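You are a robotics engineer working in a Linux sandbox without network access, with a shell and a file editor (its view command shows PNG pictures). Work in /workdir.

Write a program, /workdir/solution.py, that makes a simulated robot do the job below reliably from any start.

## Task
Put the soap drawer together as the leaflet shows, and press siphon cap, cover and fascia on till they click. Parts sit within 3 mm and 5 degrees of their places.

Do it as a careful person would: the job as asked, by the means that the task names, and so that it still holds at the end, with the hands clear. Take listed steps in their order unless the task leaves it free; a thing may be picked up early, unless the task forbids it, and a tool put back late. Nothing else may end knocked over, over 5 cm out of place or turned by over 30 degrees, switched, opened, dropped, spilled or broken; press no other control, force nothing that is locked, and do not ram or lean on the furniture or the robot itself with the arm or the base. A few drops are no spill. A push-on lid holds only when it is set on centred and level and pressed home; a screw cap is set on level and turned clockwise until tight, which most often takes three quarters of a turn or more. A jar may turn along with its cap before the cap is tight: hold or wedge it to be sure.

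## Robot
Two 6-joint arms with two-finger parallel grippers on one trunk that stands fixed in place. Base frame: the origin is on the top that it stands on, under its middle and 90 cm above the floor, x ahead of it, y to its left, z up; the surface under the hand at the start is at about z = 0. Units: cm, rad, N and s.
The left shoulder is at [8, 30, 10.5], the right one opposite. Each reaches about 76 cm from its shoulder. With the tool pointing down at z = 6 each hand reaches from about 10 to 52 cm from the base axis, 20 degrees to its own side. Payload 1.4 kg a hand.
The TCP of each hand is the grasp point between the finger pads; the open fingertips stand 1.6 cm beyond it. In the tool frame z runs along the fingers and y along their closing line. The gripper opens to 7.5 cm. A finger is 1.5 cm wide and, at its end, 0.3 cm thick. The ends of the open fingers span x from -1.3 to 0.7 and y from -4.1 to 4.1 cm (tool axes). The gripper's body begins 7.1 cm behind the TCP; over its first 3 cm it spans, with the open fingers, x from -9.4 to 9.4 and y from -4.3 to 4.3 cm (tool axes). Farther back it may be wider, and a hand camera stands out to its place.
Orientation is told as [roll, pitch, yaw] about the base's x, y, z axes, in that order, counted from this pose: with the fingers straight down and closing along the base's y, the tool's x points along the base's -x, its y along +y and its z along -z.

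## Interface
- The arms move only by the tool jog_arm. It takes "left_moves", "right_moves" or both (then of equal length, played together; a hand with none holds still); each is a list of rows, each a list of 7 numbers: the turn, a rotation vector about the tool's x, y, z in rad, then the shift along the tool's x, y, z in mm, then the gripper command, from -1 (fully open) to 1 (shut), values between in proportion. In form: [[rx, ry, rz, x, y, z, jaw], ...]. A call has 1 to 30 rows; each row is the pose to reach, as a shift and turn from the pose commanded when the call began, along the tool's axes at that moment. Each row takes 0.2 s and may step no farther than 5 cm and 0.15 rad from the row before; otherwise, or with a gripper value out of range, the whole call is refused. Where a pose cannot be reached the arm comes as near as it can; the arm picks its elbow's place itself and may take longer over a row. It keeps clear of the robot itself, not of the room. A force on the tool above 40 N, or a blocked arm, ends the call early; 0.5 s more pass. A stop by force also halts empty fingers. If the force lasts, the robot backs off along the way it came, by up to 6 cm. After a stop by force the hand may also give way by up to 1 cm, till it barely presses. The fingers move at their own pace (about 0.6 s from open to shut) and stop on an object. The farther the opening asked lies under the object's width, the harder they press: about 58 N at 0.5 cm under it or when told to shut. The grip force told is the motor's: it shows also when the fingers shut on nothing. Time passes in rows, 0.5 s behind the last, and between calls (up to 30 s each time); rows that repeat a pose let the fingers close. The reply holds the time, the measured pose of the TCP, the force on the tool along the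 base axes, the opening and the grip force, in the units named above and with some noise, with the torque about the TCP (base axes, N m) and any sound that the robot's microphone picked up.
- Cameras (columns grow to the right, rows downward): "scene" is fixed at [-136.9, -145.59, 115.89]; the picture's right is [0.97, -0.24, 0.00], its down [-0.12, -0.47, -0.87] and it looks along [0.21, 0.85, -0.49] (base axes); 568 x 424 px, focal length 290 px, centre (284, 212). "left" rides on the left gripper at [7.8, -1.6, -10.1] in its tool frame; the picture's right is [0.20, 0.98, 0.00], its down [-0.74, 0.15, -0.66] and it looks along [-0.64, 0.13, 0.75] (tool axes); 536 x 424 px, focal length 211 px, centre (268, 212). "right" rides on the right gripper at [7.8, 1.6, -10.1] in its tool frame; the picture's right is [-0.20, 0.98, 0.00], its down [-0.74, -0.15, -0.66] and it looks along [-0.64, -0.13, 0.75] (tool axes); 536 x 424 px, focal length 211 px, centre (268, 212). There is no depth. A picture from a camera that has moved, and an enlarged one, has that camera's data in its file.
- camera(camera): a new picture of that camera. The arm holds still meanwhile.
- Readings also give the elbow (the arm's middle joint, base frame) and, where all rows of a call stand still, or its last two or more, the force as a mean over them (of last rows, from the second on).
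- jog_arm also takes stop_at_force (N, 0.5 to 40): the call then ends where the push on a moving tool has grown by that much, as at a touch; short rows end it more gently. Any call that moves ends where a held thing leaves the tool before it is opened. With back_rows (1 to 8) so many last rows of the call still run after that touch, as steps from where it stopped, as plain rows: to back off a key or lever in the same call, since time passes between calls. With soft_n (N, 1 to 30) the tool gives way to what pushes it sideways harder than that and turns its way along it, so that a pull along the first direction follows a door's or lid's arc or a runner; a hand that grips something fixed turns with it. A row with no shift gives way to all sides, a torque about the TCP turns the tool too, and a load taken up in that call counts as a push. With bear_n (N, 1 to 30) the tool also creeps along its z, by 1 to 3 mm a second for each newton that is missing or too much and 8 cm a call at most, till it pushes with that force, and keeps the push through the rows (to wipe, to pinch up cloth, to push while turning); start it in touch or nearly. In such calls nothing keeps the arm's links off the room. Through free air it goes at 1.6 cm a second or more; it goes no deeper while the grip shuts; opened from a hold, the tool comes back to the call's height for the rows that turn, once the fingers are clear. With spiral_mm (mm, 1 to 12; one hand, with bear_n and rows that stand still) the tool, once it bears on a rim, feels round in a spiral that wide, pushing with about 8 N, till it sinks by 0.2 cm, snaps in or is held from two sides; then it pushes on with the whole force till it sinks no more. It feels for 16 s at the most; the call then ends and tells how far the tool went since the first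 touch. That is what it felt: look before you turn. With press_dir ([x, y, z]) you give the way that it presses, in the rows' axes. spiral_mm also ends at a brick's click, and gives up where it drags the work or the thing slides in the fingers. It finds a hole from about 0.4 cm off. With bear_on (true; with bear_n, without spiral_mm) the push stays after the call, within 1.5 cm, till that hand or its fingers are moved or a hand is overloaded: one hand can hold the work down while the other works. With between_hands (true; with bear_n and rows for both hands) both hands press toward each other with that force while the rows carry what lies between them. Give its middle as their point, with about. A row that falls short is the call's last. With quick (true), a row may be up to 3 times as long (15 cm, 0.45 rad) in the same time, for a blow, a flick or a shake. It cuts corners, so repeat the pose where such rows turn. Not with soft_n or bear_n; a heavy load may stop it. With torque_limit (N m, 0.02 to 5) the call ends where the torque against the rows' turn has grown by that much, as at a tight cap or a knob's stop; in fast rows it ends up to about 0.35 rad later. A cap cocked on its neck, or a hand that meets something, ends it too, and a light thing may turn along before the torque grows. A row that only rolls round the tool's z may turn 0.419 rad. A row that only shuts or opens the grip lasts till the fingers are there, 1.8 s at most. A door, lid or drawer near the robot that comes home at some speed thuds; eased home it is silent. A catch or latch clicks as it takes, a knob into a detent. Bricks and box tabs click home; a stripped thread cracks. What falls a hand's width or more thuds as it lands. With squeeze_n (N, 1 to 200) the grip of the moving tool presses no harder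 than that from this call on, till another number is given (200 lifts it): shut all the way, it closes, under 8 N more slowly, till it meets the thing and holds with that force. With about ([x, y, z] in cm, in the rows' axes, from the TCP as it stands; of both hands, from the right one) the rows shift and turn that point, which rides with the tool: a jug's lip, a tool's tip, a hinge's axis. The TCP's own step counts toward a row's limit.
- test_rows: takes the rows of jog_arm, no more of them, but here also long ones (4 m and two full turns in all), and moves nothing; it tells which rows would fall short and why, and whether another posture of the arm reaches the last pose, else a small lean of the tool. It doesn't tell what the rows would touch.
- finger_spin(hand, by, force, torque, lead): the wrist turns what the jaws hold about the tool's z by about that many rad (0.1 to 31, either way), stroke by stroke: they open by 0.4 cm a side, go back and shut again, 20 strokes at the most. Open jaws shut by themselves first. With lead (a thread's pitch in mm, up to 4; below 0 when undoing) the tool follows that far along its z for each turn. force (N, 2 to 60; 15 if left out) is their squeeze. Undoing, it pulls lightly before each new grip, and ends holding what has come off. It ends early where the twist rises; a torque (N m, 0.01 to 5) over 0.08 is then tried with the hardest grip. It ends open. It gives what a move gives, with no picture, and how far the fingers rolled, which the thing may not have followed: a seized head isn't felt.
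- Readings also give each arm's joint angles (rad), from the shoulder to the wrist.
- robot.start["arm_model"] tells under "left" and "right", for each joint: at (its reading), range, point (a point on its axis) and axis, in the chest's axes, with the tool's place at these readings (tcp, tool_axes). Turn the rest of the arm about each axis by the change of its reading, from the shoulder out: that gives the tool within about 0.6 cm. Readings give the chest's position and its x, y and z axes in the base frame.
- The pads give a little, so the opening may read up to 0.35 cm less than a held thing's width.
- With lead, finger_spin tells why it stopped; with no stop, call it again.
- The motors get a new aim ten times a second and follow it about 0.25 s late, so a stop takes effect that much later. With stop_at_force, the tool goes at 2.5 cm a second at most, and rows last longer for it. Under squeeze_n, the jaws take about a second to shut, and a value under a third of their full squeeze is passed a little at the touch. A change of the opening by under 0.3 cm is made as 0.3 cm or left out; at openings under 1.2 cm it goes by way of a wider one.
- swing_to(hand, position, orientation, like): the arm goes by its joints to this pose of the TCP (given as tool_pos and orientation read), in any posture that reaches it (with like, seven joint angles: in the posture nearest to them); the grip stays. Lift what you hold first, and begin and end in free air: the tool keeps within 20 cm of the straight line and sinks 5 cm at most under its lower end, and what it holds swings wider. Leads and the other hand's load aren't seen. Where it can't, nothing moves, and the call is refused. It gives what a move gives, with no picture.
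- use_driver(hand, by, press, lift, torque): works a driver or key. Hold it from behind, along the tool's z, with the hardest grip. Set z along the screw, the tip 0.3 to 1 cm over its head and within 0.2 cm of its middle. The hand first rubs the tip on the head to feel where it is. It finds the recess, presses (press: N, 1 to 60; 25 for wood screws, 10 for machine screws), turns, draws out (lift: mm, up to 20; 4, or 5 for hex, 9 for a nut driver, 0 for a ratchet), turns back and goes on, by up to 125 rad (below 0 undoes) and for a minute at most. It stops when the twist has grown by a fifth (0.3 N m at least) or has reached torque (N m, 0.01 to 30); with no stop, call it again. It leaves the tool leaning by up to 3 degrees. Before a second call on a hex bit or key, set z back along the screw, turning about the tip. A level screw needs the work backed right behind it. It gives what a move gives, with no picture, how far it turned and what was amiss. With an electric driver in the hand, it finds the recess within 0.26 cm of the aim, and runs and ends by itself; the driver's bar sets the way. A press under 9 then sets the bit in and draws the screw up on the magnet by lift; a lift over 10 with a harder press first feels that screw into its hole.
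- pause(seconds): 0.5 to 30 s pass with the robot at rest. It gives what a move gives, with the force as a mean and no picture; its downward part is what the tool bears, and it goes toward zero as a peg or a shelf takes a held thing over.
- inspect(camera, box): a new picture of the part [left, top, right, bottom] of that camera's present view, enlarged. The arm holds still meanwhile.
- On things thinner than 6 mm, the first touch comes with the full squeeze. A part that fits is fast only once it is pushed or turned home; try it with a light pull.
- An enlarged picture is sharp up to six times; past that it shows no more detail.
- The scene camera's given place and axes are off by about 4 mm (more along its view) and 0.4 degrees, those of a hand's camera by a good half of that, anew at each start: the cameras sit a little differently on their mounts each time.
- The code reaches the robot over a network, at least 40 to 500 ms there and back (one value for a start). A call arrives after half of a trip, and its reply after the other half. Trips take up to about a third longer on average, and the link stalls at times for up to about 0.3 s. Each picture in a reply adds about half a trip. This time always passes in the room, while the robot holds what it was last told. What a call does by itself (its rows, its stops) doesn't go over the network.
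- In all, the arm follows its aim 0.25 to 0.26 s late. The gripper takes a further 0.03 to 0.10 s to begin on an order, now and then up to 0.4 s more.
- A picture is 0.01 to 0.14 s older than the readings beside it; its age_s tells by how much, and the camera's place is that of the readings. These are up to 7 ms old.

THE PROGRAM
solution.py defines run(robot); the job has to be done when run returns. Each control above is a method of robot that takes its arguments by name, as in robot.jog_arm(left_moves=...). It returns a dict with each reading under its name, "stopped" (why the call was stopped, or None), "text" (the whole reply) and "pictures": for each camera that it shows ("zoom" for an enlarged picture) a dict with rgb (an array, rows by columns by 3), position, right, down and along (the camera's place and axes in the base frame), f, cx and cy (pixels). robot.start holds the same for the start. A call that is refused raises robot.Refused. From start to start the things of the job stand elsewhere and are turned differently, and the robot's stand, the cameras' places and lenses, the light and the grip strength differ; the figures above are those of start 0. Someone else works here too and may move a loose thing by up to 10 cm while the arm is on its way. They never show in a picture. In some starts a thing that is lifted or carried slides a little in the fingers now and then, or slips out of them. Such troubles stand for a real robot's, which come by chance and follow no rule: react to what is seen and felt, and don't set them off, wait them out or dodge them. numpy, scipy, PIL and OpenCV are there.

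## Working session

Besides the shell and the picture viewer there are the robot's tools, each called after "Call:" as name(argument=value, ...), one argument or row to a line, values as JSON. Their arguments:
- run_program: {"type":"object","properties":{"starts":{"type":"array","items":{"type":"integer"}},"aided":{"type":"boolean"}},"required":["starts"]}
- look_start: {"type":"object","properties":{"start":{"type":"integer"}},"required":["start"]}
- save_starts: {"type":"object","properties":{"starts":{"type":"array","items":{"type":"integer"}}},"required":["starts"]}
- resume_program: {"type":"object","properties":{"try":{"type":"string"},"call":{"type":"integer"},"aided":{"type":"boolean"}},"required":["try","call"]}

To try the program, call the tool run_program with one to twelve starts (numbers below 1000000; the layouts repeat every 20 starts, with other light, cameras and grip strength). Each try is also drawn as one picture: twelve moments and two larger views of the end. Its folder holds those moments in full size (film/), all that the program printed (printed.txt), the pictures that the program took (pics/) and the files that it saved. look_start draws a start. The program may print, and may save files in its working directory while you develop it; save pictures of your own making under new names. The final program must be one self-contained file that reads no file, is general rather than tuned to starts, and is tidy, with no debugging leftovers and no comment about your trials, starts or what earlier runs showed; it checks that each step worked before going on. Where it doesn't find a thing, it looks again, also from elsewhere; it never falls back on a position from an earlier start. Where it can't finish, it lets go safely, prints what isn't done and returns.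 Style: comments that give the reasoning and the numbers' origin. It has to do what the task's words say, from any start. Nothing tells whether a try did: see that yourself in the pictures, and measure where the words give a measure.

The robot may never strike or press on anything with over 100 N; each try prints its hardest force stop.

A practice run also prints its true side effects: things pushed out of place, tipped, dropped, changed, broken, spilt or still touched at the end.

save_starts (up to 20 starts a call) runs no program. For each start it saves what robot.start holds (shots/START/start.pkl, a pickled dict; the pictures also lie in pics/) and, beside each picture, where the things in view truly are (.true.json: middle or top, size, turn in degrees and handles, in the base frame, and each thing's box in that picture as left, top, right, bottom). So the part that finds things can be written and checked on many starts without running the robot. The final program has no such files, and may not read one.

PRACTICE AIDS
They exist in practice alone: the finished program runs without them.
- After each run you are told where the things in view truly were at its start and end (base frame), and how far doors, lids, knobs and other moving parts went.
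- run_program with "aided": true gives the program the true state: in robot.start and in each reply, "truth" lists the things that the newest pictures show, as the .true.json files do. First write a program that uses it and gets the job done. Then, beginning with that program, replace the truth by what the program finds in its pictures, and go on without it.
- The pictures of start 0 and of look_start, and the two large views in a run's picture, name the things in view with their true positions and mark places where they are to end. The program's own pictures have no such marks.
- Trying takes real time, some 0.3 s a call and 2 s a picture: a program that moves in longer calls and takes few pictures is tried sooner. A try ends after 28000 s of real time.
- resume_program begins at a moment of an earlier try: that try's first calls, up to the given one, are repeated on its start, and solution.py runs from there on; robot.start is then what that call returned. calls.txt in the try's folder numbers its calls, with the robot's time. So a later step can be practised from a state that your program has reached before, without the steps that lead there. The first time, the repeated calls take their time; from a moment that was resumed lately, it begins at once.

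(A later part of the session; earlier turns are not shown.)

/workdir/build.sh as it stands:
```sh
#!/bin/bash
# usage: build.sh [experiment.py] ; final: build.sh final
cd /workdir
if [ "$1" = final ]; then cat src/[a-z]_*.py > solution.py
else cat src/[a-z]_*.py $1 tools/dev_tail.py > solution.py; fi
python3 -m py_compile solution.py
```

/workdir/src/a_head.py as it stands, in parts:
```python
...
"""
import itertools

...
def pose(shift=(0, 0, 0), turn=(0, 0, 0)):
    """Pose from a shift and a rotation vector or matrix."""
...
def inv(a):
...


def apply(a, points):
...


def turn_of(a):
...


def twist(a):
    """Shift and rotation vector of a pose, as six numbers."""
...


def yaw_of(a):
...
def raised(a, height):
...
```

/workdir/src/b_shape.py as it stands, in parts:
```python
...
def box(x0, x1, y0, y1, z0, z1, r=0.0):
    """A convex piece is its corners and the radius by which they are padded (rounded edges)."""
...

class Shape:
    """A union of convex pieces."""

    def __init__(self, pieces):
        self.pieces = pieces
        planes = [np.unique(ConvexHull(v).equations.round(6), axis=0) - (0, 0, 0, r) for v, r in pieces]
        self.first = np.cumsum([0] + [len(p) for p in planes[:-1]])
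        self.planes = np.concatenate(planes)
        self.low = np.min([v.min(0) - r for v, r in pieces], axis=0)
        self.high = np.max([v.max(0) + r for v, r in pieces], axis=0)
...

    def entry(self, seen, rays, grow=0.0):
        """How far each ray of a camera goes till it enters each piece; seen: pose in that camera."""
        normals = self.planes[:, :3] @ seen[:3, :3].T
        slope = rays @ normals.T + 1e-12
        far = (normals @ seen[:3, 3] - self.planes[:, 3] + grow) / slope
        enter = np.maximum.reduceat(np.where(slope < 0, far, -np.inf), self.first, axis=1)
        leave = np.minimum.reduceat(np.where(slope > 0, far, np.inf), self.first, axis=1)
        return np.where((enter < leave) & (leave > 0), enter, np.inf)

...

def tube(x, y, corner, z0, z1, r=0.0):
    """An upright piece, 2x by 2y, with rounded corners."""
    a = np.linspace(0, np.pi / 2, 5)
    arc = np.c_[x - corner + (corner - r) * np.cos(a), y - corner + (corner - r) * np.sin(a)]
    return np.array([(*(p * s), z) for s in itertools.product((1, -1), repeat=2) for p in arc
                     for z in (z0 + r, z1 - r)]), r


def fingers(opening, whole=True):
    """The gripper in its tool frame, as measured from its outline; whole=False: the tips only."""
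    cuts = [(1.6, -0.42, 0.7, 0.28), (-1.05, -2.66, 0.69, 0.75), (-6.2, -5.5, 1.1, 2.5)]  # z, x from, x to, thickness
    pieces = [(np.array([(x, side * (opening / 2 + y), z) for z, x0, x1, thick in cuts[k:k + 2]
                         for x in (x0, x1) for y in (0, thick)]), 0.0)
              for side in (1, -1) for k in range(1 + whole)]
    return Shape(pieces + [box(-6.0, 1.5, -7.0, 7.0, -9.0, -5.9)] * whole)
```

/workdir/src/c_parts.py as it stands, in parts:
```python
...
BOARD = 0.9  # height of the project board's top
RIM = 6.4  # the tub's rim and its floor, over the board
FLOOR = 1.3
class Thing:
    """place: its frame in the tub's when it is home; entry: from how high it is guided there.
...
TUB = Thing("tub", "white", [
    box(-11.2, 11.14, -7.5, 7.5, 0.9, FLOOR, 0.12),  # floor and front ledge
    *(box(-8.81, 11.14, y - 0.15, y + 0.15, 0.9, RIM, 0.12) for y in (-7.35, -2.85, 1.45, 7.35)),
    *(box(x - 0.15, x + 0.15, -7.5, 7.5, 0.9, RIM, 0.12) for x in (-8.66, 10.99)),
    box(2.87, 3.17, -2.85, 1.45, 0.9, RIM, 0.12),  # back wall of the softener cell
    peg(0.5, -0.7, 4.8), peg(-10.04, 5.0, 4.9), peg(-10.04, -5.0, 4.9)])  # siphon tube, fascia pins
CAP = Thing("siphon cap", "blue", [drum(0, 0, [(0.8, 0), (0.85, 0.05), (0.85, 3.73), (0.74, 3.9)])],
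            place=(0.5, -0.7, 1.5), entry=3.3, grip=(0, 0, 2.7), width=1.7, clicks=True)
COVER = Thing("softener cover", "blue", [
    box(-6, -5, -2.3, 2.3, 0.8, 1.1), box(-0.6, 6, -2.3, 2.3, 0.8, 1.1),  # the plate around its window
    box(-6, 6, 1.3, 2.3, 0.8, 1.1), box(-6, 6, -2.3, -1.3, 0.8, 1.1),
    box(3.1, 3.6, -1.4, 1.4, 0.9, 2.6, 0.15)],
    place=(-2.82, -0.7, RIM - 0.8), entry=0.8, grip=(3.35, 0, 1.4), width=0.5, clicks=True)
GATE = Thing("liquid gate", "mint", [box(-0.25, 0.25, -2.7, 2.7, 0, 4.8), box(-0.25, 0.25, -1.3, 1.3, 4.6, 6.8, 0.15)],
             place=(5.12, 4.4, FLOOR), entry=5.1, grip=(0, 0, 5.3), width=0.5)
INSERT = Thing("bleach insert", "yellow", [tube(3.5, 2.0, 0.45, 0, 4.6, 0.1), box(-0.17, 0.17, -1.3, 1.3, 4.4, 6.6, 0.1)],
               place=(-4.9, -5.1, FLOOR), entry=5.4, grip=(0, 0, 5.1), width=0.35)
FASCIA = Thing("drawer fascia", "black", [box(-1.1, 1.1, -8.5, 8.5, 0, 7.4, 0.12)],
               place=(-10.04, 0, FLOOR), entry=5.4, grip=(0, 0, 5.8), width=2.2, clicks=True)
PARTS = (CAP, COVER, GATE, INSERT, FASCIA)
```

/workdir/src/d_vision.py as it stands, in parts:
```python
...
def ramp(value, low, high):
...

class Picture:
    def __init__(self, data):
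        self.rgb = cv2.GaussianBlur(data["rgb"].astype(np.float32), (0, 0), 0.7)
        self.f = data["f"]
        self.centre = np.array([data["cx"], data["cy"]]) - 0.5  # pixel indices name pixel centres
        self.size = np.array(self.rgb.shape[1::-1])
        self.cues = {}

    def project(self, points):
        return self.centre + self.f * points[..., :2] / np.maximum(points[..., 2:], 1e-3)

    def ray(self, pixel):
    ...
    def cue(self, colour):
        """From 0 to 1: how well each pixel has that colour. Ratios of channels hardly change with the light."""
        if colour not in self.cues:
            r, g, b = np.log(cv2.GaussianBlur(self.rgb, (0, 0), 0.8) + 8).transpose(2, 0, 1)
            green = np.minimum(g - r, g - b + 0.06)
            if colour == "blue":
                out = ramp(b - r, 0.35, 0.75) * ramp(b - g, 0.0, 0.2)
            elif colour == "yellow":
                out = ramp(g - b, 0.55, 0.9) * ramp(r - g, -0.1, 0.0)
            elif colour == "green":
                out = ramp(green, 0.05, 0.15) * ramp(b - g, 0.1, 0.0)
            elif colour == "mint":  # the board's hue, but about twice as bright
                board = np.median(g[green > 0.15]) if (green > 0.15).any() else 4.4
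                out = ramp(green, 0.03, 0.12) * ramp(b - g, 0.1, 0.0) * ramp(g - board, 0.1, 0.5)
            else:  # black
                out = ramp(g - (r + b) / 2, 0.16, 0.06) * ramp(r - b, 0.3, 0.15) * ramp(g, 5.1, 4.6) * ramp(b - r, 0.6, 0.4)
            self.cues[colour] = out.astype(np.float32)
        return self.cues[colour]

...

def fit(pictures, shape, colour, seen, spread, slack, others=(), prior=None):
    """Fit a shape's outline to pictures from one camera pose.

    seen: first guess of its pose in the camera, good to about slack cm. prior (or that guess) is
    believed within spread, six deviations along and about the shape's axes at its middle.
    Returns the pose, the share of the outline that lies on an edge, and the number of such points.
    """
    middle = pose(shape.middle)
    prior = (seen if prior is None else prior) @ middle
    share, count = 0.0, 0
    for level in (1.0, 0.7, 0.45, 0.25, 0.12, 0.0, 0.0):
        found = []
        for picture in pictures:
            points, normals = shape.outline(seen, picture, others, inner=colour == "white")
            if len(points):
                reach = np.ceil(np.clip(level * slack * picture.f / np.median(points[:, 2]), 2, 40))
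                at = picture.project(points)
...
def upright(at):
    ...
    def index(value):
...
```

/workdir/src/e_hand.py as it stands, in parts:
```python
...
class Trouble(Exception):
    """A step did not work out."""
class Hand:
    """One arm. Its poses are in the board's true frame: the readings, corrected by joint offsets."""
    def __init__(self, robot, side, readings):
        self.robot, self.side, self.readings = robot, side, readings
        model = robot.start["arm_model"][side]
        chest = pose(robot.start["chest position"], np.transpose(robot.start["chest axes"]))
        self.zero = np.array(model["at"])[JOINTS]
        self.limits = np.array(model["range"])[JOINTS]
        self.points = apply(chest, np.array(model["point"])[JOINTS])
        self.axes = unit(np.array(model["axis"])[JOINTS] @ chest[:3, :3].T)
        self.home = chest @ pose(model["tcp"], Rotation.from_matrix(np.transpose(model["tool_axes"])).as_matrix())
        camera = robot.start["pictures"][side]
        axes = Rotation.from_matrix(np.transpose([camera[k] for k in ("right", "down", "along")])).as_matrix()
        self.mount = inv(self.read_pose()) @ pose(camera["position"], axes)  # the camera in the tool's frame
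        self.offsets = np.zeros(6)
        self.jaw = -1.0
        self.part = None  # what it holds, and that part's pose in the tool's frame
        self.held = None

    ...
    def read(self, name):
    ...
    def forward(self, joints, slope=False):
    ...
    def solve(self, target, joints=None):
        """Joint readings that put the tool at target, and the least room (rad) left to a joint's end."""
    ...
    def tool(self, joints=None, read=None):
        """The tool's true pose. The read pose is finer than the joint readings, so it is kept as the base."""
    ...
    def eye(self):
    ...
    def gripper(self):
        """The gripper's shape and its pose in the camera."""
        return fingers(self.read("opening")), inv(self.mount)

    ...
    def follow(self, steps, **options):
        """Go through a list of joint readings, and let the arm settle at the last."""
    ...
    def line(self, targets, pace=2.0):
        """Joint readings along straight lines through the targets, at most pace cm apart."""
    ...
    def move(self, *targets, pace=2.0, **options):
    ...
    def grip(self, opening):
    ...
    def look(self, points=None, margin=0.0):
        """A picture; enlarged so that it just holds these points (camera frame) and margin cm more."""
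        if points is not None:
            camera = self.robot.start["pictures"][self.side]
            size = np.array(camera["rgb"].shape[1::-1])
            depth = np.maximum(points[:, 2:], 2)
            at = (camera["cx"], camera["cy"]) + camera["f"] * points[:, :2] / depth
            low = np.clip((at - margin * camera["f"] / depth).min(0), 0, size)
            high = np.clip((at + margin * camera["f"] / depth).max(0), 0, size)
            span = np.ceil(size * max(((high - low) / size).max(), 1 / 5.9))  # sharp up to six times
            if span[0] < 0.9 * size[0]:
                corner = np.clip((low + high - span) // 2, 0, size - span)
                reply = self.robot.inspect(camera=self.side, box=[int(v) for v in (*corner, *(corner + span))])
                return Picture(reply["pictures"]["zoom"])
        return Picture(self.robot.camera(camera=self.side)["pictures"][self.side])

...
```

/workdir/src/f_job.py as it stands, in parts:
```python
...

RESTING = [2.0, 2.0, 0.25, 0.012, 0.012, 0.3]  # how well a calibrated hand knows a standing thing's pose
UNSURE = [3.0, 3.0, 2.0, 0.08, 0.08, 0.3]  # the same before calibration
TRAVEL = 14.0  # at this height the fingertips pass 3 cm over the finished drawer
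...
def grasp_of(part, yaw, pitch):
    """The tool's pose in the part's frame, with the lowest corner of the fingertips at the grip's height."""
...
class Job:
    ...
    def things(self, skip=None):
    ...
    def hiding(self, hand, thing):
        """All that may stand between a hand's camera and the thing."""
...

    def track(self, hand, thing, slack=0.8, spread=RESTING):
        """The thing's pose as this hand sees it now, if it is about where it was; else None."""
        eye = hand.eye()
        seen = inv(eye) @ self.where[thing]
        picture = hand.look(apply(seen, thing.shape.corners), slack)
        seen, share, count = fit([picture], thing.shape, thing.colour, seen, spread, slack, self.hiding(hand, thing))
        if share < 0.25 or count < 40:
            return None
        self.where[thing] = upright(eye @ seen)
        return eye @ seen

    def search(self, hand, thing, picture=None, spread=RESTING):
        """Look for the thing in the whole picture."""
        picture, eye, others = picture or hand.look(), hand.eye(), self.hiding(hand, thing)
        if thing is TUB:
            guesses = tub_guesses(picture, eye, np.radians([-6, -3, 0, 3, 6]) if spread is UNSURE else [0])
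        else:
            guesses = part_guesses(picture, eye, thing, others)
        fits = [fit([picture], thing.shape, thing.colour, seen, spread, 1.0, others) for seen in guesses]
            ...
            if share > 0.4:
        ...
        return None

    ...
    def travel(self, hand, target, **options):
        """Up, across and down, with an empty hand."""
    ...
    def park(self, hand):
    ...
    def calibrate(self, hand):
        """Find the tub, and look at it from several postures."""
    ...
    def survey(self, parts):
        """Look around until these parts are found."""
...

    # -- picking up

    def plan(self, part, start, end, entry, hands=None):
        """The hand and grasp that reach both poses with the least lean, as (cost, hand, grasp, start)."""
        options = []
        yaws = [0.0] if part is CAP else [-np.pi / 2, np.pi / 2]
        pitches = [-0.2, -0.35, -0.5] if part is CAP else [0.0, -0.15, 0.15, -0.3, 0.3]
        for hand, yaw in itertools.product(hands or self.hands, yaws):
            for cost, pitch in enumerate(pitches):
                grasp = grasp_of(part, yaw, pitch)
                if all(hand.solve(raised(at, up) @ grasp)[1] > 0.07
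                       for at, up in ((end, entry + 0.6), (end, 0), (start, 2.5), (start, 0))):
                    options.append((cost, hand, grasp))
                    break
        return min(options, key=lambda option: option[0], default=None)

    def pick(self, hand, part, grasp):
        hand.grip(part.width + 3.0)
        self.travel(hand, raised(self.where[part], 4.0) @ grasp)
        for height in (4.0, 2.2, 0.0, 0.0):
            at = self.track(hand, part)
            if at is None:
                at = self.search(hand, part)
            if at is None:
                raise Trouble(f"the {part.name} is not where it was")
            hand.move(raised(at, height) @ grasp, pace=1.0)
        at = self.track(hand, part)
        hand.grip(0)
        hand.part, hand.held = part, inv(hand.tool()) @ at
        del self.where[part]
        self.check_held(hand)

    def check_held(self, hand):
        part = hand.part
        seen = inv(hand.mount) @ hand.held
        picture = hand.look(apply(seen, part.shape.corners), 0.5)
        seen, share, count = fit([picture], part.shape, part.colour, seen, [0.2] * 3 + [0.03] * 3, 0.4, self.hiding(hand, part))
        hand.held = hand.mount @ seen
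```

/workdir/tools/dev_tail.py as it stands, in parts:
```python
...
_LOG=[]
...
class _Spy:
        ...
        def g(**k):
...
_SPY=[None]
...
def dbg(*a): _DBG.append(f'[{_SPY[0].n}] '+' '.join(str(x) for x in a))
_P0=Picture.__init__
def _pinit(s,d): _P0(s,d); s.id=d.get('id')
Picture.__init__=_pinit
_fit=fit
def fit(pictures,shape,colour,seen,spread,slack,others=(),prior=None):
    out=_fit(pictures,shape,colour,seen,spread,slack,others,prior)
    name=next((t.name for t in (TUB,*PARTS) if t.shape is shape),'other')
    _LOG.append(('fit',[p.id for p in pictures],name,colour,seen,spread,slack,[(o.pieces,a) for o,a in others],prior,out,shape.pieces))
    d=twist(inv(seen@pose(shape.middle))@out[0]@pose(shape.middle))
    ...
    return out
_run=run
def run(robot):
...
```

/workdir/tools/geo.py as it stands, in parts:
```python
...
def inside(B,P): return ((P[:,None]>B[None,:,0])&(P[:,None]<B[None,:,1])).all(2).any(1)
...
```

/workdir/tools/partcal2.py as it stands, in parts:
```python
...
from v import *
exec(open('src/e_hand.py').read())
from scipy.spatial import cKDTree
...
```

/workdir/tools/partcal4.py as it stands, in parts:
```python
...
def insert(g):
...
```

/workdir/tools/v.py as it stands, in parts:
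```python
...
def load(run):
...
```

View /workdir/view/a.png

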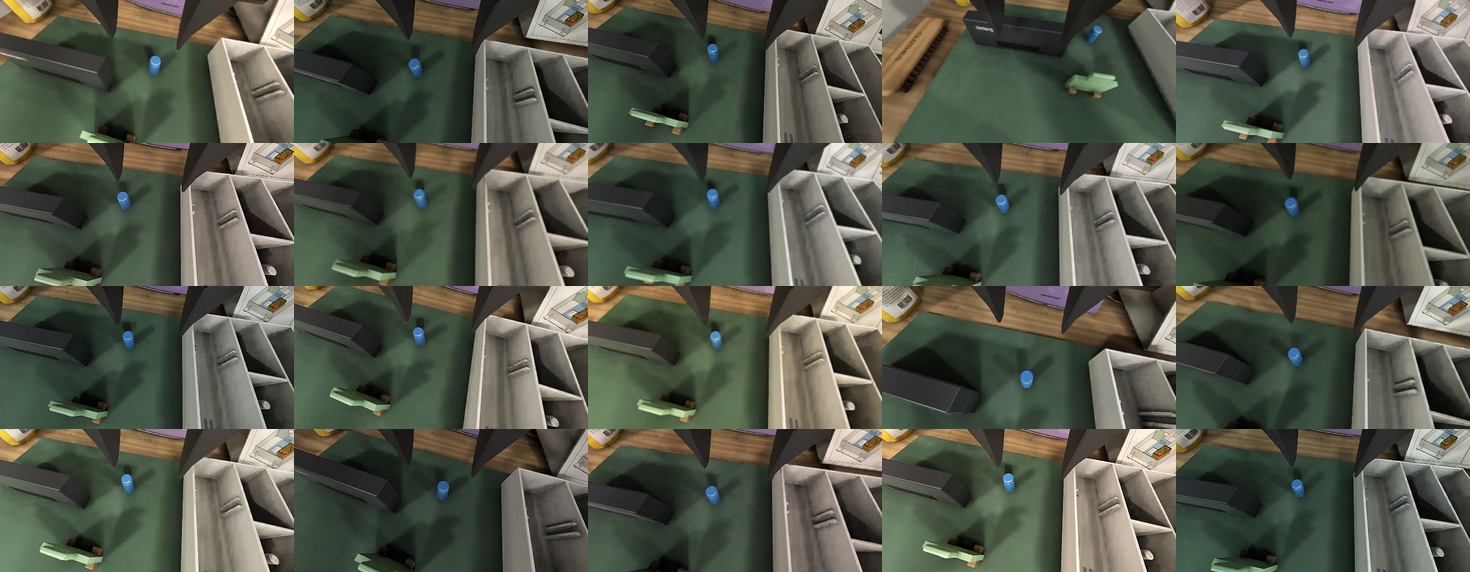

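```bash
cd /workdir && python3 - <<'E'
s=open('src/c_parts.py').read()
a=s.index('COVER = Thing('); b=s.index('PARTS = (')
s=s[:a]+'''COVER = Thing("softener cover", "blue", [
    box(-6, -5, -2.3, 2.3, 0.6, 0.9), box(-0.6, 6, -2.3, 2.3, 0.6, 0.9),  # the plate around its window
    box(-6, 6, 1.3, 2.3, 0.6, 0.9), box(-6, 6, -2.3, -1.3, 0.6, 0.9),
    box(-5.6, 5.6, 1.5, 1.9, 0, 0.7), box(-5.6, 5.6, -1.9, -1.5, 0, 0.7),  # rails
    box(3.15, 3.65, -1.4, 1.4, 0.7, 2.6, 0.15)],  # tab
    place=(-2.82, -0.7, RIM - 0.6), entry=0.6, grip=(3.4, 0, 1.2), width=0.5, clicks=True)
GATE = Thing("liquid gate", "mint", [
    (np.r_[box(-0.25, 0.25, -2.7, 2.7, 0.15, 4.8)[0], box(-0.16, 0.16, -2.61, 2.61, 0, 1)[0]], 0.0),
    box(-0.25, 0.25, -1.28, 1.28, 4.6, 6.75, 0.15)],
    place=(5.12, 4.4, FLOOR), entry=5.1, grip=(0, 0, 5.3), width=0.5)
INSERT = Thing("bleach insert", "yellow", [
    (np.r_[ring(3.41, 1.91, 0.38, 0.125, 0.125), ring(3.5, 2.0, 0.38, 4.25, 0.125)], 0.125),
    box(-0.2, 0.2, -1.37, 1.37, 4.2, 6.55, 0.1)],
    place=(-4.9, -5.1, FLOOR), entry=5.4, grip=(0, 0, 5.1), width=0.4)
FASCIA = Thing("drawer fascia", "black", [box(-1.1, 1.1, -8.5, 8.5, 0, 7.4, 0.12)],
               place=(-10.04, 0, FLOOR), entry=5.1, grip=(0, 0, 5.0), width=2.2, clicks=True)
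'''+s[b:]
open('src/c_parts.py','w').write(s)

s=open('src/b_shape.py').read()
a=s.index('def tube('); b=s.index('def fingers(')
s=s[:a]+s[b:]
s=s.replace('''class Shape:
''','''def ring(x, y, corner, z, r):
    """Corners of a level rectangle, 2x by 2y with rounded corners, for a piece that is padded by r."""
    a = np.linspace(0, np.pi / 2, 5)
    arc = np.c_[x - corner + (corner - r) * np.cos(a), y - corner + (corner - r) * np.sin(a)]
    return np.array([(*(p * s), z) for s in itertools.product((1, -1), repeat=2) for p in arc])


class Shape:
''')
s=s.replace('''    def entry(self, seen''','''    def gap(self, points):
        """The least distance of the points (own frame) from the shape, erring low; below 0 inside."""
        return np.maximum.reduceat(points @ self.planes[:, :3].T + self.planes[:, 3], self.first, axis=1).min()

    @functools.cached_property
    def skin(self):
        """Points along the pieces' edges and diagonals, about 0.7 cm apart."""
        edges = np.concatenate([v[ConvexHull(v).simplices[:, [0, 1, 1, 2, 2, 0]].reshape(-1, 2)] for v, _ in self.pieces])
        points = np.concatenate([np.linspace(a, b, int(np.linalg.norm(b - a) / 0.7) + 2) for a, b in edges])
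        return points[np.unique((points / 0.35).round(), axis=0, return_index=True)[1]]

    def entry(self, seen''')
s=s.replace('def fingers(opening, whole=True):','@functools.lru_cache\ndef fingers(opening, whole=True):')
open('src/b_shape.py','w').write(s)
s=open('src/a_head.py').read()
s=s.replace('import itertools','import functools\nimport itertools')
open('src/a_head.py','w').write(s)

s=open('src/d_vision.py').read()
s=s.replace('''class Picture:
    def __init__(self, data):
        self.rgb = cv2.GaussianBlur(data["rgb"].astype(np.float32), (0, 0), 0.7)
''','''def balance(data):
    """Gains that give the green board one colour, whatever the light and the camera; None if it isn't in view."""
    picture = Picture(data)
    board = picture.rgb[picture.cue("green") > 0.7]
    return (62, 80, 64) / np.median(board, axis=0) if len(board) > 8000 else None


class Picture:
    def __init__(self, data, gains=None):
        self.rgb = cv2.GaussianBlur(np.float32(data["rgb"] * (1 if gains is None else gains)), (0, 0), 0.7)
''')
s=s.replace('''                out = ramp(g - b, 0.55, 0.9) * ramp(r - g, -0.1, 0.0)''','''                out = ramp(g - b, 0.4, 0.85) * ramp(r - g, -0.12, 0.0)''')
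s=s.replace('''                board = np.median(g[green > 0.15]) if (green > 0.15).any() else 4.4
                out = ramp(green, 0.03, 0.12) * ramp(b - g, 0.1, 0.0) * ramp(g - board, 0.1, 0.5)
''','''                out = ramp(green, 0.03, 0.12) * ramp(b - g, 0.1, 0.0) * ramp(g, 4.45, 5.15)
''')
s=s.replace("def fit(pictures, shape, colour, seen, spread, slack, others=(), prior=None):","def fit(pictures, shape, colour, seen, spread, slack, others=(), prior=None, about=None):")
s=s.replace("six deviations along and about the shape's axes at its middle.","six deviations along and about the shape's axes, at about or its middle.")
s=s.replace("    middle = pose(shape.middle)\n","    middle = pose(shape.middle if about is None else about)\n")
open('src/d_vision.py','w').write(s)

s=open('src/e_hand.py').read()
s=s.replace('''        self.offsets = np.zeros(6)
''','''        self.gains = balance(camera)
        self.offsets = np.zeros(6)
''')
s=s.replace('''Picture(reply["pictures"]["zoom"])
        return Picture(self.robot.camera(camera=self.side)["pictures"][self.side])''','''Picture(reply["pictures"]["zoom"], self.gains)
        data = self.robot.camera(camera=self.side)["pictures"][self.side]
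        if self.gains is None:
            self.gains = balance(data)
        return Picture(data, self.gains)''')
s=s.replace('return fingers(self.read("opening")), inv(self.mount)','return fingers(round(self.read("opening"), 1)), inv(self.mount)')
open('src/e_hand.py','w').write(s)

s=open('tools/dev_tail.py').read()
s=s.replace("def _pinit(s,d): _P0(s,d); s.id=d.get('id')","def _pinit(s,d,g=None):\n    _P0(s,d,g); s.id=d.get('id'); _LOG.append(('gain',s.id,g))")
s=s.replace("def fit(pictures,shape,colour,seen,spread,slack,others=(),prior=None):\n    out=_fit(pictures,shape,colour,seen,spread,slack,others,prior)","def fit(pictures,shape,colour,seen,spread,slack,others=(),prior=None,about=None):\n    out=_fit(pictures,shape,colour,seen,spread,slack,others,prior,about)")
s=s.replace("prior,out,shape.pieces))","prior,out,shape.pieces,about))")
s=s.replace("_run=run","""_look=Hand.look
def _lk(s,*a,**k):
    p=_look(s,*a,**k); _LOG.append(('eye',p.id,s.eye(),s.mount.copy(),s.offsets.copy())); return p
Hand.look=_lk
def true(thing):
    for t in _SPY[0].truth or ():
        if thing.name in t['name']: return f"{t['centre']} y{(t['yaw']+90+180)%360-180:.0f} t{t['tilt']}"
_run=run""")
open('tools/dev_tail.py','w').write(s)
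E
grep -n "entry\b" src/b_shape.py | head; python3 - <<'E'
import pickle
s=pickle.load(open('/workdir/shots/0/start.pkl','rb')); print(s.keys())
E
```

```text
45:    def entry(self, seen, rays, grow=0.0):
85:        own = self.entry(seen, beside)
89:            keep &= shape.entry(at, unit(points), 0.1).min(1, initial=np.inf) > far - 0.15
dict_keys(['stopped', 'text', 'time_s', 'left_tool_pos', 'left_orientation', 'left_contact_force', 'left_wrist_torque', 'left_opening', 'left_finger_force', 'left_joint angles', 'left_elbow', 'right_tool_pos', 'right_orientation', 'right_contact_force', 'right_wrist_torque', 'right_opening', 'right_finger_force', 'right_joint angles', 'right_elbow', 'chest position', 'chest axes', 'pictures', 'arm_model'])
```

```bash
cd /workdir && python3 - <<'E'
s=open('src/f_job.py').read()
s=s.replace('''RESTING = [2.0, 2.0, 0.25, 0.012, 0.012, 0.3]  # how well a calibrated hand knows a standing thing's pose
''','''RESTING = [2.0, 2.0, 0.04, 0.002, 0.002, 0.3]  # how well a calibrated hand knows a standing part's pose
LEVEL = [2.0, 2.0, 0.25, 0.012, 0.012, 0.3]  # the tub's outline tells more than that
''')
s=s.replace('''    def track(self, hand, thing, slack=0.8, spread=RESTING):''','''    def track(self, hand, thing, slack=0.8, spread=None):''')
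s=s.replace('''        eye = hand.eye()
        seen = inv(eye) @ self.where[thing]
''','''        eye, spread = hand.eye(), spread or (LEVEL if thing is TUB else RESTING)
        seen = inv(eye) @ self.where[thing]
''')
s=s.replace("def search(self, hand, thing, picture=None, spread=RESTING):","def search(self, hand, thing, picture=None, spread=None):")
s=s.replace('''        if thing is TUB:
            guesses''','''        spread = spread or (LEVEL if thing is TUB else RESTING)
        if thing is TUB:
            guesses''')
a=s.index('    # -- picking up')
s=s[:a]+'''    # -- picking up

    def room(self, hand, tool, opening, skip=None):
        """The least gap between the known things and the gripper, with what it holds, at that pose."""
        points = fingers(round(opening, 1)).skin
        if hand.part:
            points = np.r_[points, apply(hand.held, hand.part.shape.skin)]
        return min(thing.shape.gap(apply(inv(at) @ tool, points)) for thing, at in self.things(skip).items())

    def plan(self, part, start, end, entry, hands=None):
        """The hand and grasp that reach both poses with the least lean, as (cost, hand, grasp)."""
        options = []
        yaws = [0.0] if part is CAP else [-np.pi / 2, np.pi / 2]
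        pitches = [-0.2, -0.35, -0.5] if part is CAP else [0.0, -0.15, 0.15, -0.3, 0.3]
        for hand, yaw in itertools.product(hands or self.hands, yaws):
            for cost, pitch in enumerate(pitches):
                grasp = grasp_of(part, yaw, pitch)
                if all(hand.solve(raised(at, up) @ grasp)[1] > 0.07
                       for at, up in ((end, entry + 0.6), (end, 0), (start, 2.0), (start, 0))):
                    options.append((cost, hand, grasp))
                    break
        return min(options, key=lambda option: option[0], default=None)

    def pick(self, hand, part, grasp):
        hand.grip(part.width + 3.0)
        self.travel(hand, raised(self.where[part], 4.0) @ grasp)
        for height in (4.0, 2.6, 0.6, 0.0):
            at = self.track(hand, part)
            if at is None:
                at = self.search(hand, part)
            if at is None:
                raise Trouble(f"the {part.name} is not where it was")
            hand.move(raised(at, height) @ grasp, pace=1.0)
        at = self.track(hand, part)
        hand.grip(0)
        hand.part, hand.held = part, inv(hand.tool()) @ at
        del self.where[part]
        self.feel(hand)
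        hand.move(raised(hand.tool(), 2.0), pace=0.7)
        self.feel(hand)

    def feel(self, hand, pictures=None):
        """Where the part is in the hand. The pads keep it centred and square; it can only slide and pivot."""
        part, held = hand.part, hand.held
        across = held[:3, :3] @ ((0, 1, 0) if part is CAP else (1, 0, 0))
        pinch = apply(held, part.grip) * (1, 0, 1)
        square = pose(turn=np.cross(across, (0, np.sign(across[1]), 0)))[:3, :3] @ held[:3, :3]
        seen = inv(hand.mount) @ pose(pinch - square @ part.grip, square)
        spread = [0.05, 0.03, 0.05, 0.005, 0.01, 0.001] if part is CAP else [0.03, 0.05, 0.05, 0.01, 0.005, 0.005]
        pictures = pictures or [hand.look(apply(seen, part.shape.corners), 0.5)]
        seen, share, count = fit(pictures, part.shape, part.colour, seen, spread, 0.3, self.hiding(hand, part), about=part.grip)
        hand.held = hand.mount @ seen

    def carry(self, hand, goal):
        """Take the held part to goal (its own pose), over everything on the way but no higher."""
        here = hand.tool() @ hand.held
        for height in np.arange(max(here[2, 3], goal[2, 3]), 16, 0.7):
            steps = hand.line([at @ inv(hand.held) for at in (raised(here, height - here[2, 3]), raised(goal, height - goal[2, 3]))], 1.5)
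            tools = [hand.forward(joints + hand.offsets) for joints in steps]
            if all(self.room(hand, tool, hand.part.width) > 1.0 for tool in tools
                   if np.linalg.norm((tool @ hand.held - here)[:2, 3]) > 1):
                break
        hand.follow(steps)
        hand.move(goal @ inv(hand.held), pace=1.0)

    def stage(self, hand, part):
        tub = self.where[TUB]
        spot = pose((tub[0, 3] - 7, tub[1, 3] - 15, BOARD), (0, 0, yaw_of(tub)))
        self.carry(hand, raised(spot, 2.0))
        self.feel(hand)
        hand.move(raised(spot, 0.8) @ inv(hand.held), pace=0.5)
        hand.move(raised(spot, -0.3) @ inv(hand.held), pace=0.3, stop_at_force=6)
        self.where[part] = upright(hand.tool() @ hand.held)
        hand.grip(part.width + 2)
        hand.part = None
        self.park(hand)

    # -- putting in

    def offset(self, hand):
        """The pose of the held part's place, and the part's pose in it, as seen in the same pictures."""
        part, eye = hand.part, hand.eye()
        seen = inv(eye) @ self.where[TUB]
        pictures = [hand.look(), hand.look(apply(inv(hand.mount) @ hand.held, part.shape.corners), 1.0)]
        self.feel(hand, pictures[1:])
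        seen, share, count = fit(pictures, TUB.shape, TUB.colour, seen, LEVEL, 0.6, self.hiding(hand, TUB))
        if share < 0.4:
            raise Trouble("the tub is not where it was")
        self.where[TUB] = upright(eye @ seen)
        place = eye @ seen @ part.place
        return place, inv(place) @ hand.tool() @ hand.held

    def install(self, hand):
        part = hand.part
        self.carry(hand, self.where[TUB] @ raised(part.place, RIM + 1.6 - part.place[2, 3]))

        def look(tag):
            place, off = self.offset(hand)
            dbg(tag, part.name, 'mm', off[:3, 3] * 10, 'deg', np.degrees(turn_of(off)), 'F', hand.read('contact_force'), 'true', true(part), true(TUB))
            return place, off

        def shift(place, off, height, **options):
            return hand.move(pose(place[:3, :3] @ ((0, 0, height) - off[:3, 3])) @ hand.tool(), **options)

        for height in (1.4, 0.9):
            place, off = look('ALIGN')
            hand.move(place @ pose((0, 0, part.entry + height)) @ inv(hand.held), pace=0.5)
        for k in range(8):
            place, off = look('FINE')
            if k and np.linalg.norm(off[:2, 3]) < 0.05:
                break
            shift(place, off, part.entry + 0.3, pace=0.3)
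        for height in [part.entry - 0.4, *np.arange(part.entry - 1.4, 0.5, -1.2)]:
            r = shift(place, off, max(height, 0.3), pace=0.3, stop_at_force=8)
            place, off = look('DOWN')
            if r["stopped"] or off[2, 3] > height + 0.5:
                break
        for force in (10, 20, 30):
            before = hand.tool()
            r = shift(place, off, -2.0, pace=0.25, stop_at_force=force)
            dbg(r["text"])
            place, off = look('PRESS')
            if "click" in r["text"] or not part.clicks:
                break
        hand.grip(part.width + (0.6 if part is CAP else 1.5))
        hand.part = None
        self.home.append(part)
        hand.move(raised(hand.tool(), 4.0), pace=1.0)
        hand.look()
'''
open('src/f_job.py','w').write(s)
E
cat > tools/exp2.py <<'E'
def run(robot):
    job=Job(robot); L,R=job.hands
    for h in job.hands:
        m0=h.mount.copy(); job.calibrate(h); job.park(h)
        dbg(h.side,'offsets',np.degrees(h.offsets),'mount',h.mount[:3,3]-m0[:3,3],'tub',twist(job.where[TUB]))
    job.survey(PARTS)
    for p,a in job.where.items(): dbg(p.name,a[:3,3],np.degrees(yaw_of(a)))
    for part in PARTS:
        for h in job.hands: job.park(h)
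        pl=job.plan(part,job.where[part],job.where[TUB]@part.place,part.entry)
        if pl is None:
            c,h,g=job.plan(part,job.where[part],job.where[part],1); job.pick(h,part,g); job.stage(h,part)
            pl=job.plan(part,job.where[part],job.where[TUB]@part.place,part.entry)
        c,h,g=pl; dbg('PLAN',part.name,c,h.side,twist(g))
        job.pick(h,part,g); dbg('opening',h.read('opening'),h.read('finger_force'),'held vs plan',twist(g@h.held))
        job.install(h); dbg('END',true(part),true(TUB))
    job.park(h); h.look()
E
./build.sh tools/exp2.py
```

```text
(no output)
```

Call:
run_program(
  starts=[7],
  aided=true,
)

```text
start 7: the program ran to its end; ended at 204 s after 187 calls; force stops 0; side effects: none; picture: runs/011_start7/film.png
truly, at the start (base frame, cm): soap drawer tub middle [34.3, 16.0, 4.1], turned -90.0 degrees; liquid gate middle [30.5, 36.0, 4.3], turned -90.0 degrees; bleach insert middle [36.5, -15.0, 4.2], turned -90.0 degrees; siphon cap middle [40.5, 33.0, 2.9], turned -90.0 degrees; softener cover middle [34.5, -22.5, 2.2], turned -90.0 degrees; drawer fascia middle [36.5, 47.5, 4.6], turned -90.0 degrees; green project board middle [34.5, 16.0, 1.1], turned -90.0 degrees; steamer switch middle [55.0, -30.7, 5.6], turned to -0.0 degrees (shut 0.0, open 50.0); garment steamer middle [52.2, -40.4, 11.8], turned -90.0 degrees; steamer lid middle [55.0, -36.7, 15.5], turned to -0.0 degrees (shut 0.0, open 95.0); iron heat dial middle [62.5, 33.5, 7.9], turned to 0.0 degrees (shut 0.0, open 270.0); leaflet middle [59.0, -7.8, 13.7], turned -90.0 degrees; iron middle [62.5, 35.0, 7.6], turned -90.0 degrees; lint roller middle [27.0, -40.0, 2.6], turned -85.0 degrees; steam button middle [55.0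, -45.2, 15.2], slid to -0.0 (shut 0.0, open 0.3); garment steamer cord middle [68.1, -43.5, 3.8]
truly, at the end (base frame, cm): soap drawer tub middle [33.9, 16.1, 4.1], turned -91.0 degrees; liquid gate middle [30.5, 36.0, 4.3], turned -90.0 degrees; bleach insert middle [36.5, -15.0, 4.2], turned -90.0 degrees; softener cover middle [31.1, 15.4, 8.0], turned -91.0 degrees; drawer fascia middle [36.5, 47.5, 4.6], turned -90.0 degrees; lint roller middle [27.0, -40.0, 2.6], turned -85.0 degrees; green project board middle [34.5, 16.0, 1.1], turned -90.0 degrees; garment steamer middle [52.2, -40.4, 11.8], turned -90.0 degrees; steamer lid middle [55.0, -36.7, 15.5], turned to -0.0 degrees (shut 0.0, open 95.0); steamer switch middle [55.0, -30.7, 5.6], turned to -0.0 degrees (shut 0.0, open 50.0); clothes brush middle [31.0, 66.0, 1.8], turned -176.0 degrees; iron middle [62.5, 35.0, 7.6], turned -90.0 degrees; starch spray bottle middle [48.9, 66.0, 11.6], turned -170.0 degrees; kitchen scale middle [33.0, -66.0, 0.9], turned -90.0 degrees; leaflet middle [59.0, -7.8, 13.7], turned -90.0 degrees
truly, parts that move: steamer switch turns from 0 (shut) to 50 (open) degrees: -0 at the start, -0 to -0 on the way, -0 at the end; steamer lid turns from 0 (shut) to 95 (open) degrees: -0 at the start, -0 to -0 on the way, -0 at the end; iron heat dial turns from 0 (shut) to 270 (open) degrees: 0 at the start, 0 to 0 on the way, 0 at the end; steam button slides from 0 (shut) to 3 (open) mm: -0 at the start, -0 to -0 on the way, -0 at the end; starch trigger turns from 0 (shut) to 20 (open) degrees: -0 at the start, -0 to -0 on the way, -0 at the end
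Traceback (most recent call last):
  File "solution.py", line 932, in run
    try: _run(_SPY[0])
         ~~~~^^^^^^^^^
  File "solution.py", line 882, in run
    job.pick(h,part,g); dbg('opening',h.read('opening'),h.read('finger_force'),'held vs plan',twist(g@h.held))
    ~~~~~~~~^^^^^^^^^^
  File "solution.py", line 770, in pick
    raise Trouble(f"the {part.name} is not where it was")
<run_path>.Trouble: the liquid gate is not where it was
```

```bash
cd /workdir && cat runs/011_start7/dbg.txt | awk 'NR>52' | grep -v '^left_\|^right_\|^chest\|^time\|fit tub\|fit siphon\|fit soft' | cut -c1-230
```

```text
[37] siphon cap [41.02 33.17  0.9 ] -1.7613469803557456
[37] drawer fascia [37.11 47.63  0.9 ] -0.12296690748571149
[39] PLAN siphon cap 0 left [-0.27  0.    4.41  0.    2.94  0.  ]
[54] opening 1.54 56.2 held vs plan [-0.05  0.13 -0.09  0.01 -0.    0.  ]
[55]   ! jog_arm {} stopped in row 18 (left hand): the held thing left the tool; the commanded pose is now the measured one
[58] ALIGN siphon cap mm [-6.06  2.31 65.93] deg [-0.4   0.17  0.93] F [-0.5, 0.2, -1.3] true [35.7, 19.3, 4.2] y-7 t0 [34.3, 16.0, 4.1] y0 t0
[61] ALIGN siphon cap mm [-0.02 -0.64 49.26] deg [-0.03 -0.03  0.08] F [0.4, 0.0, 0.9] true [35.7, 19.3, 4.2] y-7 t0 [34.3, 16.0, 4.1] y0 t0
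[64] FINE siphon cap mm [ 0.43 -0.86 42.59] deg [-0.04 -0.03  0.07] F [0.1, 0.3, 0.2] true [35.7, 19.3, 4.2] y-7 t0 [34.3, 16.0, 4.1] y0 t0
[67] FINE siphon cap mm [-0.43 -0.29 35.28] deg [ 0.02  0.11 -0.06] F [0.0, -0.3, -0.1] true [35.7, 19.3, 4.2] y-7 t0 [34.3, 16.0, 4.1] y0 t0
[70] FINE siphon cap mm [-0.46 -0.26 34.84] deg [ 0.06  0.16 -0.07] F [-0.8, -0.4, 0.9] true [35.7, 19.3, 4.2] y-7 t0 [34.3, 16.0, 4.1] y0 t0
[73] FINE siphon cap mm [-0.44 -0.19 34.94] deg [ 0.07  0.17 -0.13] F [-1.7, 1.0, 0.2] true [35.7, 19.3, 4.2] y-7 t0 [34.3, 16.0, 4.1] y0 t0
[76] DOWN siphon cap mm [ 0.84 -0.74 31.53] deg [-0.03 -0.03 -0.2 ] F [-0.5, 0.5, 0.4] true [35.7, 19.3, 4.2] y-7 t0 [34.3, 16.0, 4.1] y0 t0
[79] DOWN siphon cap mm [-0.8   0.58 18.29] deg [ 0.05  0.09 -0.25] F [0.2, -0.1, 0.4] true [35.7, 19.3, 4.2] y-7 t0 [34.3, 16.0, 4.1] y0 t0
[82] DOWN siphon cap mm [1.04 0.01 7.76] deg [-0.02 -0.09 -0.26] F [-0.8, 0.2, 1.3] true [35.7, 19.3, 4.2] y-7 t0 [34.3, 16.0, 4.1] y0 t0
[83]   ! jog_arm {'stop_at_force': 10} stopped in row 4 (left hand): the force on the tool changed by as much as was asked; the commanded pose now lies on the row's line, as far along as the tool got
[83] time_s: 87.7
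left joints allow a turn about the tool's z of: [2.618, -1.571]
stopped in row 4 (left hand): the force on the tool changed by as much as was asked; the commanded pose now lies on the row's line, as far along as the tool got
[85] PRESS siphon cap mm [-0.09  0.63  5.92] deg [ 0.1   0.14 -0.21] F [-1.5, -0.5, -0.4] true [35.7, 19.3, 4.2] y-7 t0 [34.3, 16.0, 4.1] y0 t0
[86] time_s: 91.3
left joints allow a turn about the tool's z of: [2.618, -1.571]
[88] PRESS siphon cap mm [ 2.62 -0.69  5.66] deg [-0.67 -1.43 -0.32] F [-2.0, -0.3, 15.1] true [35.7, 19.2, 4.1] y-7 t0 [34.3, 16.0, 4.0] y0 t0
[89] time_s: 95.0
left joints allow a turn about the tool's z of: [2.618, -1.571]
[91] PRESS siphon cap mm [ 3.66 -1.29  5.9 ] deg [-1.84 -3.76 -0.43] F [-4.3, 1.8, 28.1] true [35.8, 19.2, 4.1] y-7 t0 [34.3, 16.0, 4.0] y0 t0
[94] END [35.4, 19.3, 4.2] y-7 t0 [33.9, 16.1, 4.1] y-1 t0
[116]   ! jog_arm {'stop_at_force': 6} stopped in row 7 (right hand): the force on the tool changed by as much as was asked; the commanded pose now lies on the row's line, as far along as the tool got
[119] PLAN softener cover 0 left [3.4  0.05 2.8  2.22 2.22 0.  ]
[134] opening 0.42 56.1 held vs plan [ 0.12  0.03  0.18 -0.02 -0.    0.  ]
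[138] ALIGN softener cover mm [ 2.6  -3.01 22.6 ] deg [-0.18  0.17  0.65] F [1.4, 0.1, 0.7] true [31.4, 15.1, 10.3] y0 t1 [33.9, 16.1, 4.1] y-1 t0
[141] ALIGN softener cover mm [-0.21 -0.5  19.1 ] deg [-0.24  0.2   0.24] F [1.1, -1.5, 0.8] true [31.1, 15.4, 9.9] y-1 t1 [33.9, 16.1, 4.1] y-1 t0
[144] FINE softener cover mm [ 0.4   1.   16.37] deg [0.18 0.   0.16] F [0.6, -1.0, -0.3] true [31.2, 15.5, 9.6] y-1 t1 [33.9, 16.1, 4.1] y-1 t0
[147] FINE softener cover mm [1.05 0.6  9.49] deg [ 0.13 -0.22  0.21] F [1.1, 0.2, -0.4] true [31.2, 15.5, 8.9] y-1 t1 [33.9, 16.1, 4.1] y-1 t0
[150] FINE softener cover mm [-0.15  0.95  7.66] deg [ 0.35 -0.06  0.2 ] F [1.4, -0.4, 0.8] true [31.1, 15.5, 8.8] y-1 t1 [33.9, 16.1, 4.1] y-1 t0
[153] FINE softener cover mm [-0.68  0.03  7.69] deg [ 0.32 -0.08  0.14] F [-0.4, -0.5, -0.9] true [31.1, 15.4, 8.8] y-1 t1 [33.9, 16.1, 4.1] y-1 t0
[156] FINE softener cover mm [ 1.13 -1.1   9.53] deg [-0.11 -0.37  0.13] F [-0.6, 1.2, -0.5] true [31.2, 15.3, 8.9] y-1 t1 [33.9, 16.1, 4.1] y-1 t0
[159] FINE softener cover mm [ 0.87 -0.98  9.33] deg [-0.11 -0.32  0.12] F [2.6, -0.6, 0.4] true [31.2, 15.3, 8.9] y-1 t1 [33.9, 16.1, 4.1] y-1 t0
[162] FINE softener cover mm [-0.57 -0.06  8.66] deg [ 0.05 -0.15  0.14] F [1.9, -0.5, -0.2] true [31.1, 15.4, 8.8] y-1 t1 [33.9, 16.1, 4.1] y-1 t0
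[165] FINE softener cover mm [-0.62 -0.03  8.71] deg [ 0.06 -0.13  0.12] F [0.4, 0.0, 0.1] true [31.1, 15.4, 8.9] y-1 t1 [33.9, 16.1, 4.1] y-1 t0
[169] DOWN softener cover mm [-0.39 -0.21  5.43] deg [ 0.28 -0.23  0.05] F [0.9, -0.5, -0.3] true [31.1, 15.4, 8.5] y-1 t1 [33.9, 16.1, 4.1] y-1 t0
[170]   ! jog_arm {'stop_at_force': 10} stopped in row 9 (left hand): the force on the tool changed by as much as was asked; the commanded pose now lies on the row's line, as far along as the tool got
[170] time_s: 182.2
left joints allow a turn about the tool's z of: [1.047, -3.142]
stopped in row 9 (left hand): the force on the tool changed by as much as was asked; the commanded pose now lies on the row's line, as far along as the tool got
[172] PRESS softener cover mm [-0.43  0.05  1.66] deg [ 0.24 -0.49  0.09] F [-4.9, 2.6, 0.1] true [31.1, 15.4, 8.1] y-1 t0 [33.9, 16.1, 4.1] y-1 t0
[173] time_s: 185.4
left joints allow a turn about the tool's z of: [1.047, -3.142]
[175] PRESS softener cover mm [-0.58  0.15  1.36] deg [-0.42 -1.17  0.19] F [1.8, -1.8, 13.4] true [31.1, 15.4, 8.0] y-1 t1 [33.9, 16.1, 4.0] y-1 t0
[176]   ! jog_arm {'stop_at_force': 30} heard: snap
[176] time_s: 188.8
left joints allow a turn about the tool's z of: [1.047, -3.142]
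heard: snap
[178] PRESS softener cover mm [-0.78  0.13  0.79] deg [-0.6  -1.94  0.22] F [-0.6, -2.4, 24.0] true [31.1, 15.4, 8.0] y-1 t0 [33.9, 16.1, 4.1] y-1 t0
[181] END [31.1, 15.4, 8.0] y-1 t0 [33.9, 16.1, 4.1] y-1 t0
[183] PLAN liquid gate 2 left [ 0.    0.11  6.94  2.14 -2.14  0.16]
[186]     fit liquid gate [186] f=877 share 0.09 n 21 moved mm [ 0.3  -1.24 -0.06] deg [0.01 0.02 3.2 ]
[187]     fit liquid gate [187] f=211 share 0.35 n 18 moved mm [-0.12  2.87 -0.  ] deg [0.   0.01 5.58]
[187]     fit liquid gate [187] f=211 share 0.00 n 0 moved mm [ 0.04 -0.21 -0.  ] deg [ 0.   -0.   -0.04]
[187]     fit liquid gate [187] f=211 share 0.00 n 0 moved mm [ 0.02  0.   -0.  ] deg [-0.   -0.   -0.01]
[187]     fit liquid gate [187] f=211 share 0.35 n 18 moved mm [ 0.65  3.16 -0.  ] deg [ 0.    0.01 -3.34]
[187] Traceback (most recent call last):
  File "solution.py", line 932, in run
    try: _run(_SPY[0])
         ~~~~^^^^^^^^^
  File "solution.py", line 882, in run
    job.pick(h,part,g); dbg('opening',h.read('opening'),h.read('finger_force'),'held vs plan',twist(g@h.held))
    ~~~~~~~~^^^^^^^^^^
  File "solution.py", line 770, in pick
    raise Trouble(f"the {part.name} is not where it was")
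<run_path>.Trouble: the liquid gate is not where it was
```

```bash
cd /workdir && python3 tools/v.py 011 4 0.7 54 57 58 164 165 181 186 187; python3 - <<'E'
import sys; sys.path.insert(0,'tools')
from v import *
s,L,p=load('011')
for e in L:
    if e[0]=='call' and e[1] in (51,53,55): 
        r=e[4]; print(e[1],len(e[3]['left_moves']),{k:r[k] for k in ('stopped','time_s','left_tool_pos','left_opening','left_finger_force')})
        if e[1]==55: print(np.array(e[3]['left_moves'])[::3])
E
```

```text
[54, 57, 58, 164, 165, 181, 186, 187]
51 2 {'stopped': None, 'time_s': 62.1, 'left_tool_pos': [40.25, 32.74, 5.29], 'left_opening': 1.54, 'left_finger_force': 56.0}
53 4 {'stopped': None, 'time_s': 63.9, 'left_tool_pos': [40.18, 32.73, 6.78], 'left_opening': 1.54, 'left_finger_force': 56.2}
55 19 {'stopped': 'stopped in row 18 (left hand): the held thing left the tool; the commanded pose is now the measured one', 'time_s': 68.2, 'left_tool_pos': [34.52, 17.17, 13.48], 'left_opening': 0.0, 'left_finger_force': 43.6}
[[  -0.001   -0.      -0.      -2.064    0.324  -12.923    1.   ]
 [  -0.      -0.      -0.      -8.252    1.311  -51.677    1.   ]
 [   0.009   -0.003    0.054    8.873  -17.919  -68.184    1.   ]
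 [   0.022   -0.009    0.135   37.536  -47.276  -73.526    1.   ]
 [   0.036   -0.014    0.216   66.07   -76.696  -78.814    1.   ]
 [   0.051   -0.021    0.298   94.506 -106.224  -84.054    1.   ]
 [   0.061   -0.025    0.352  113.434 -125.985  -87.525    1.   ]]
```

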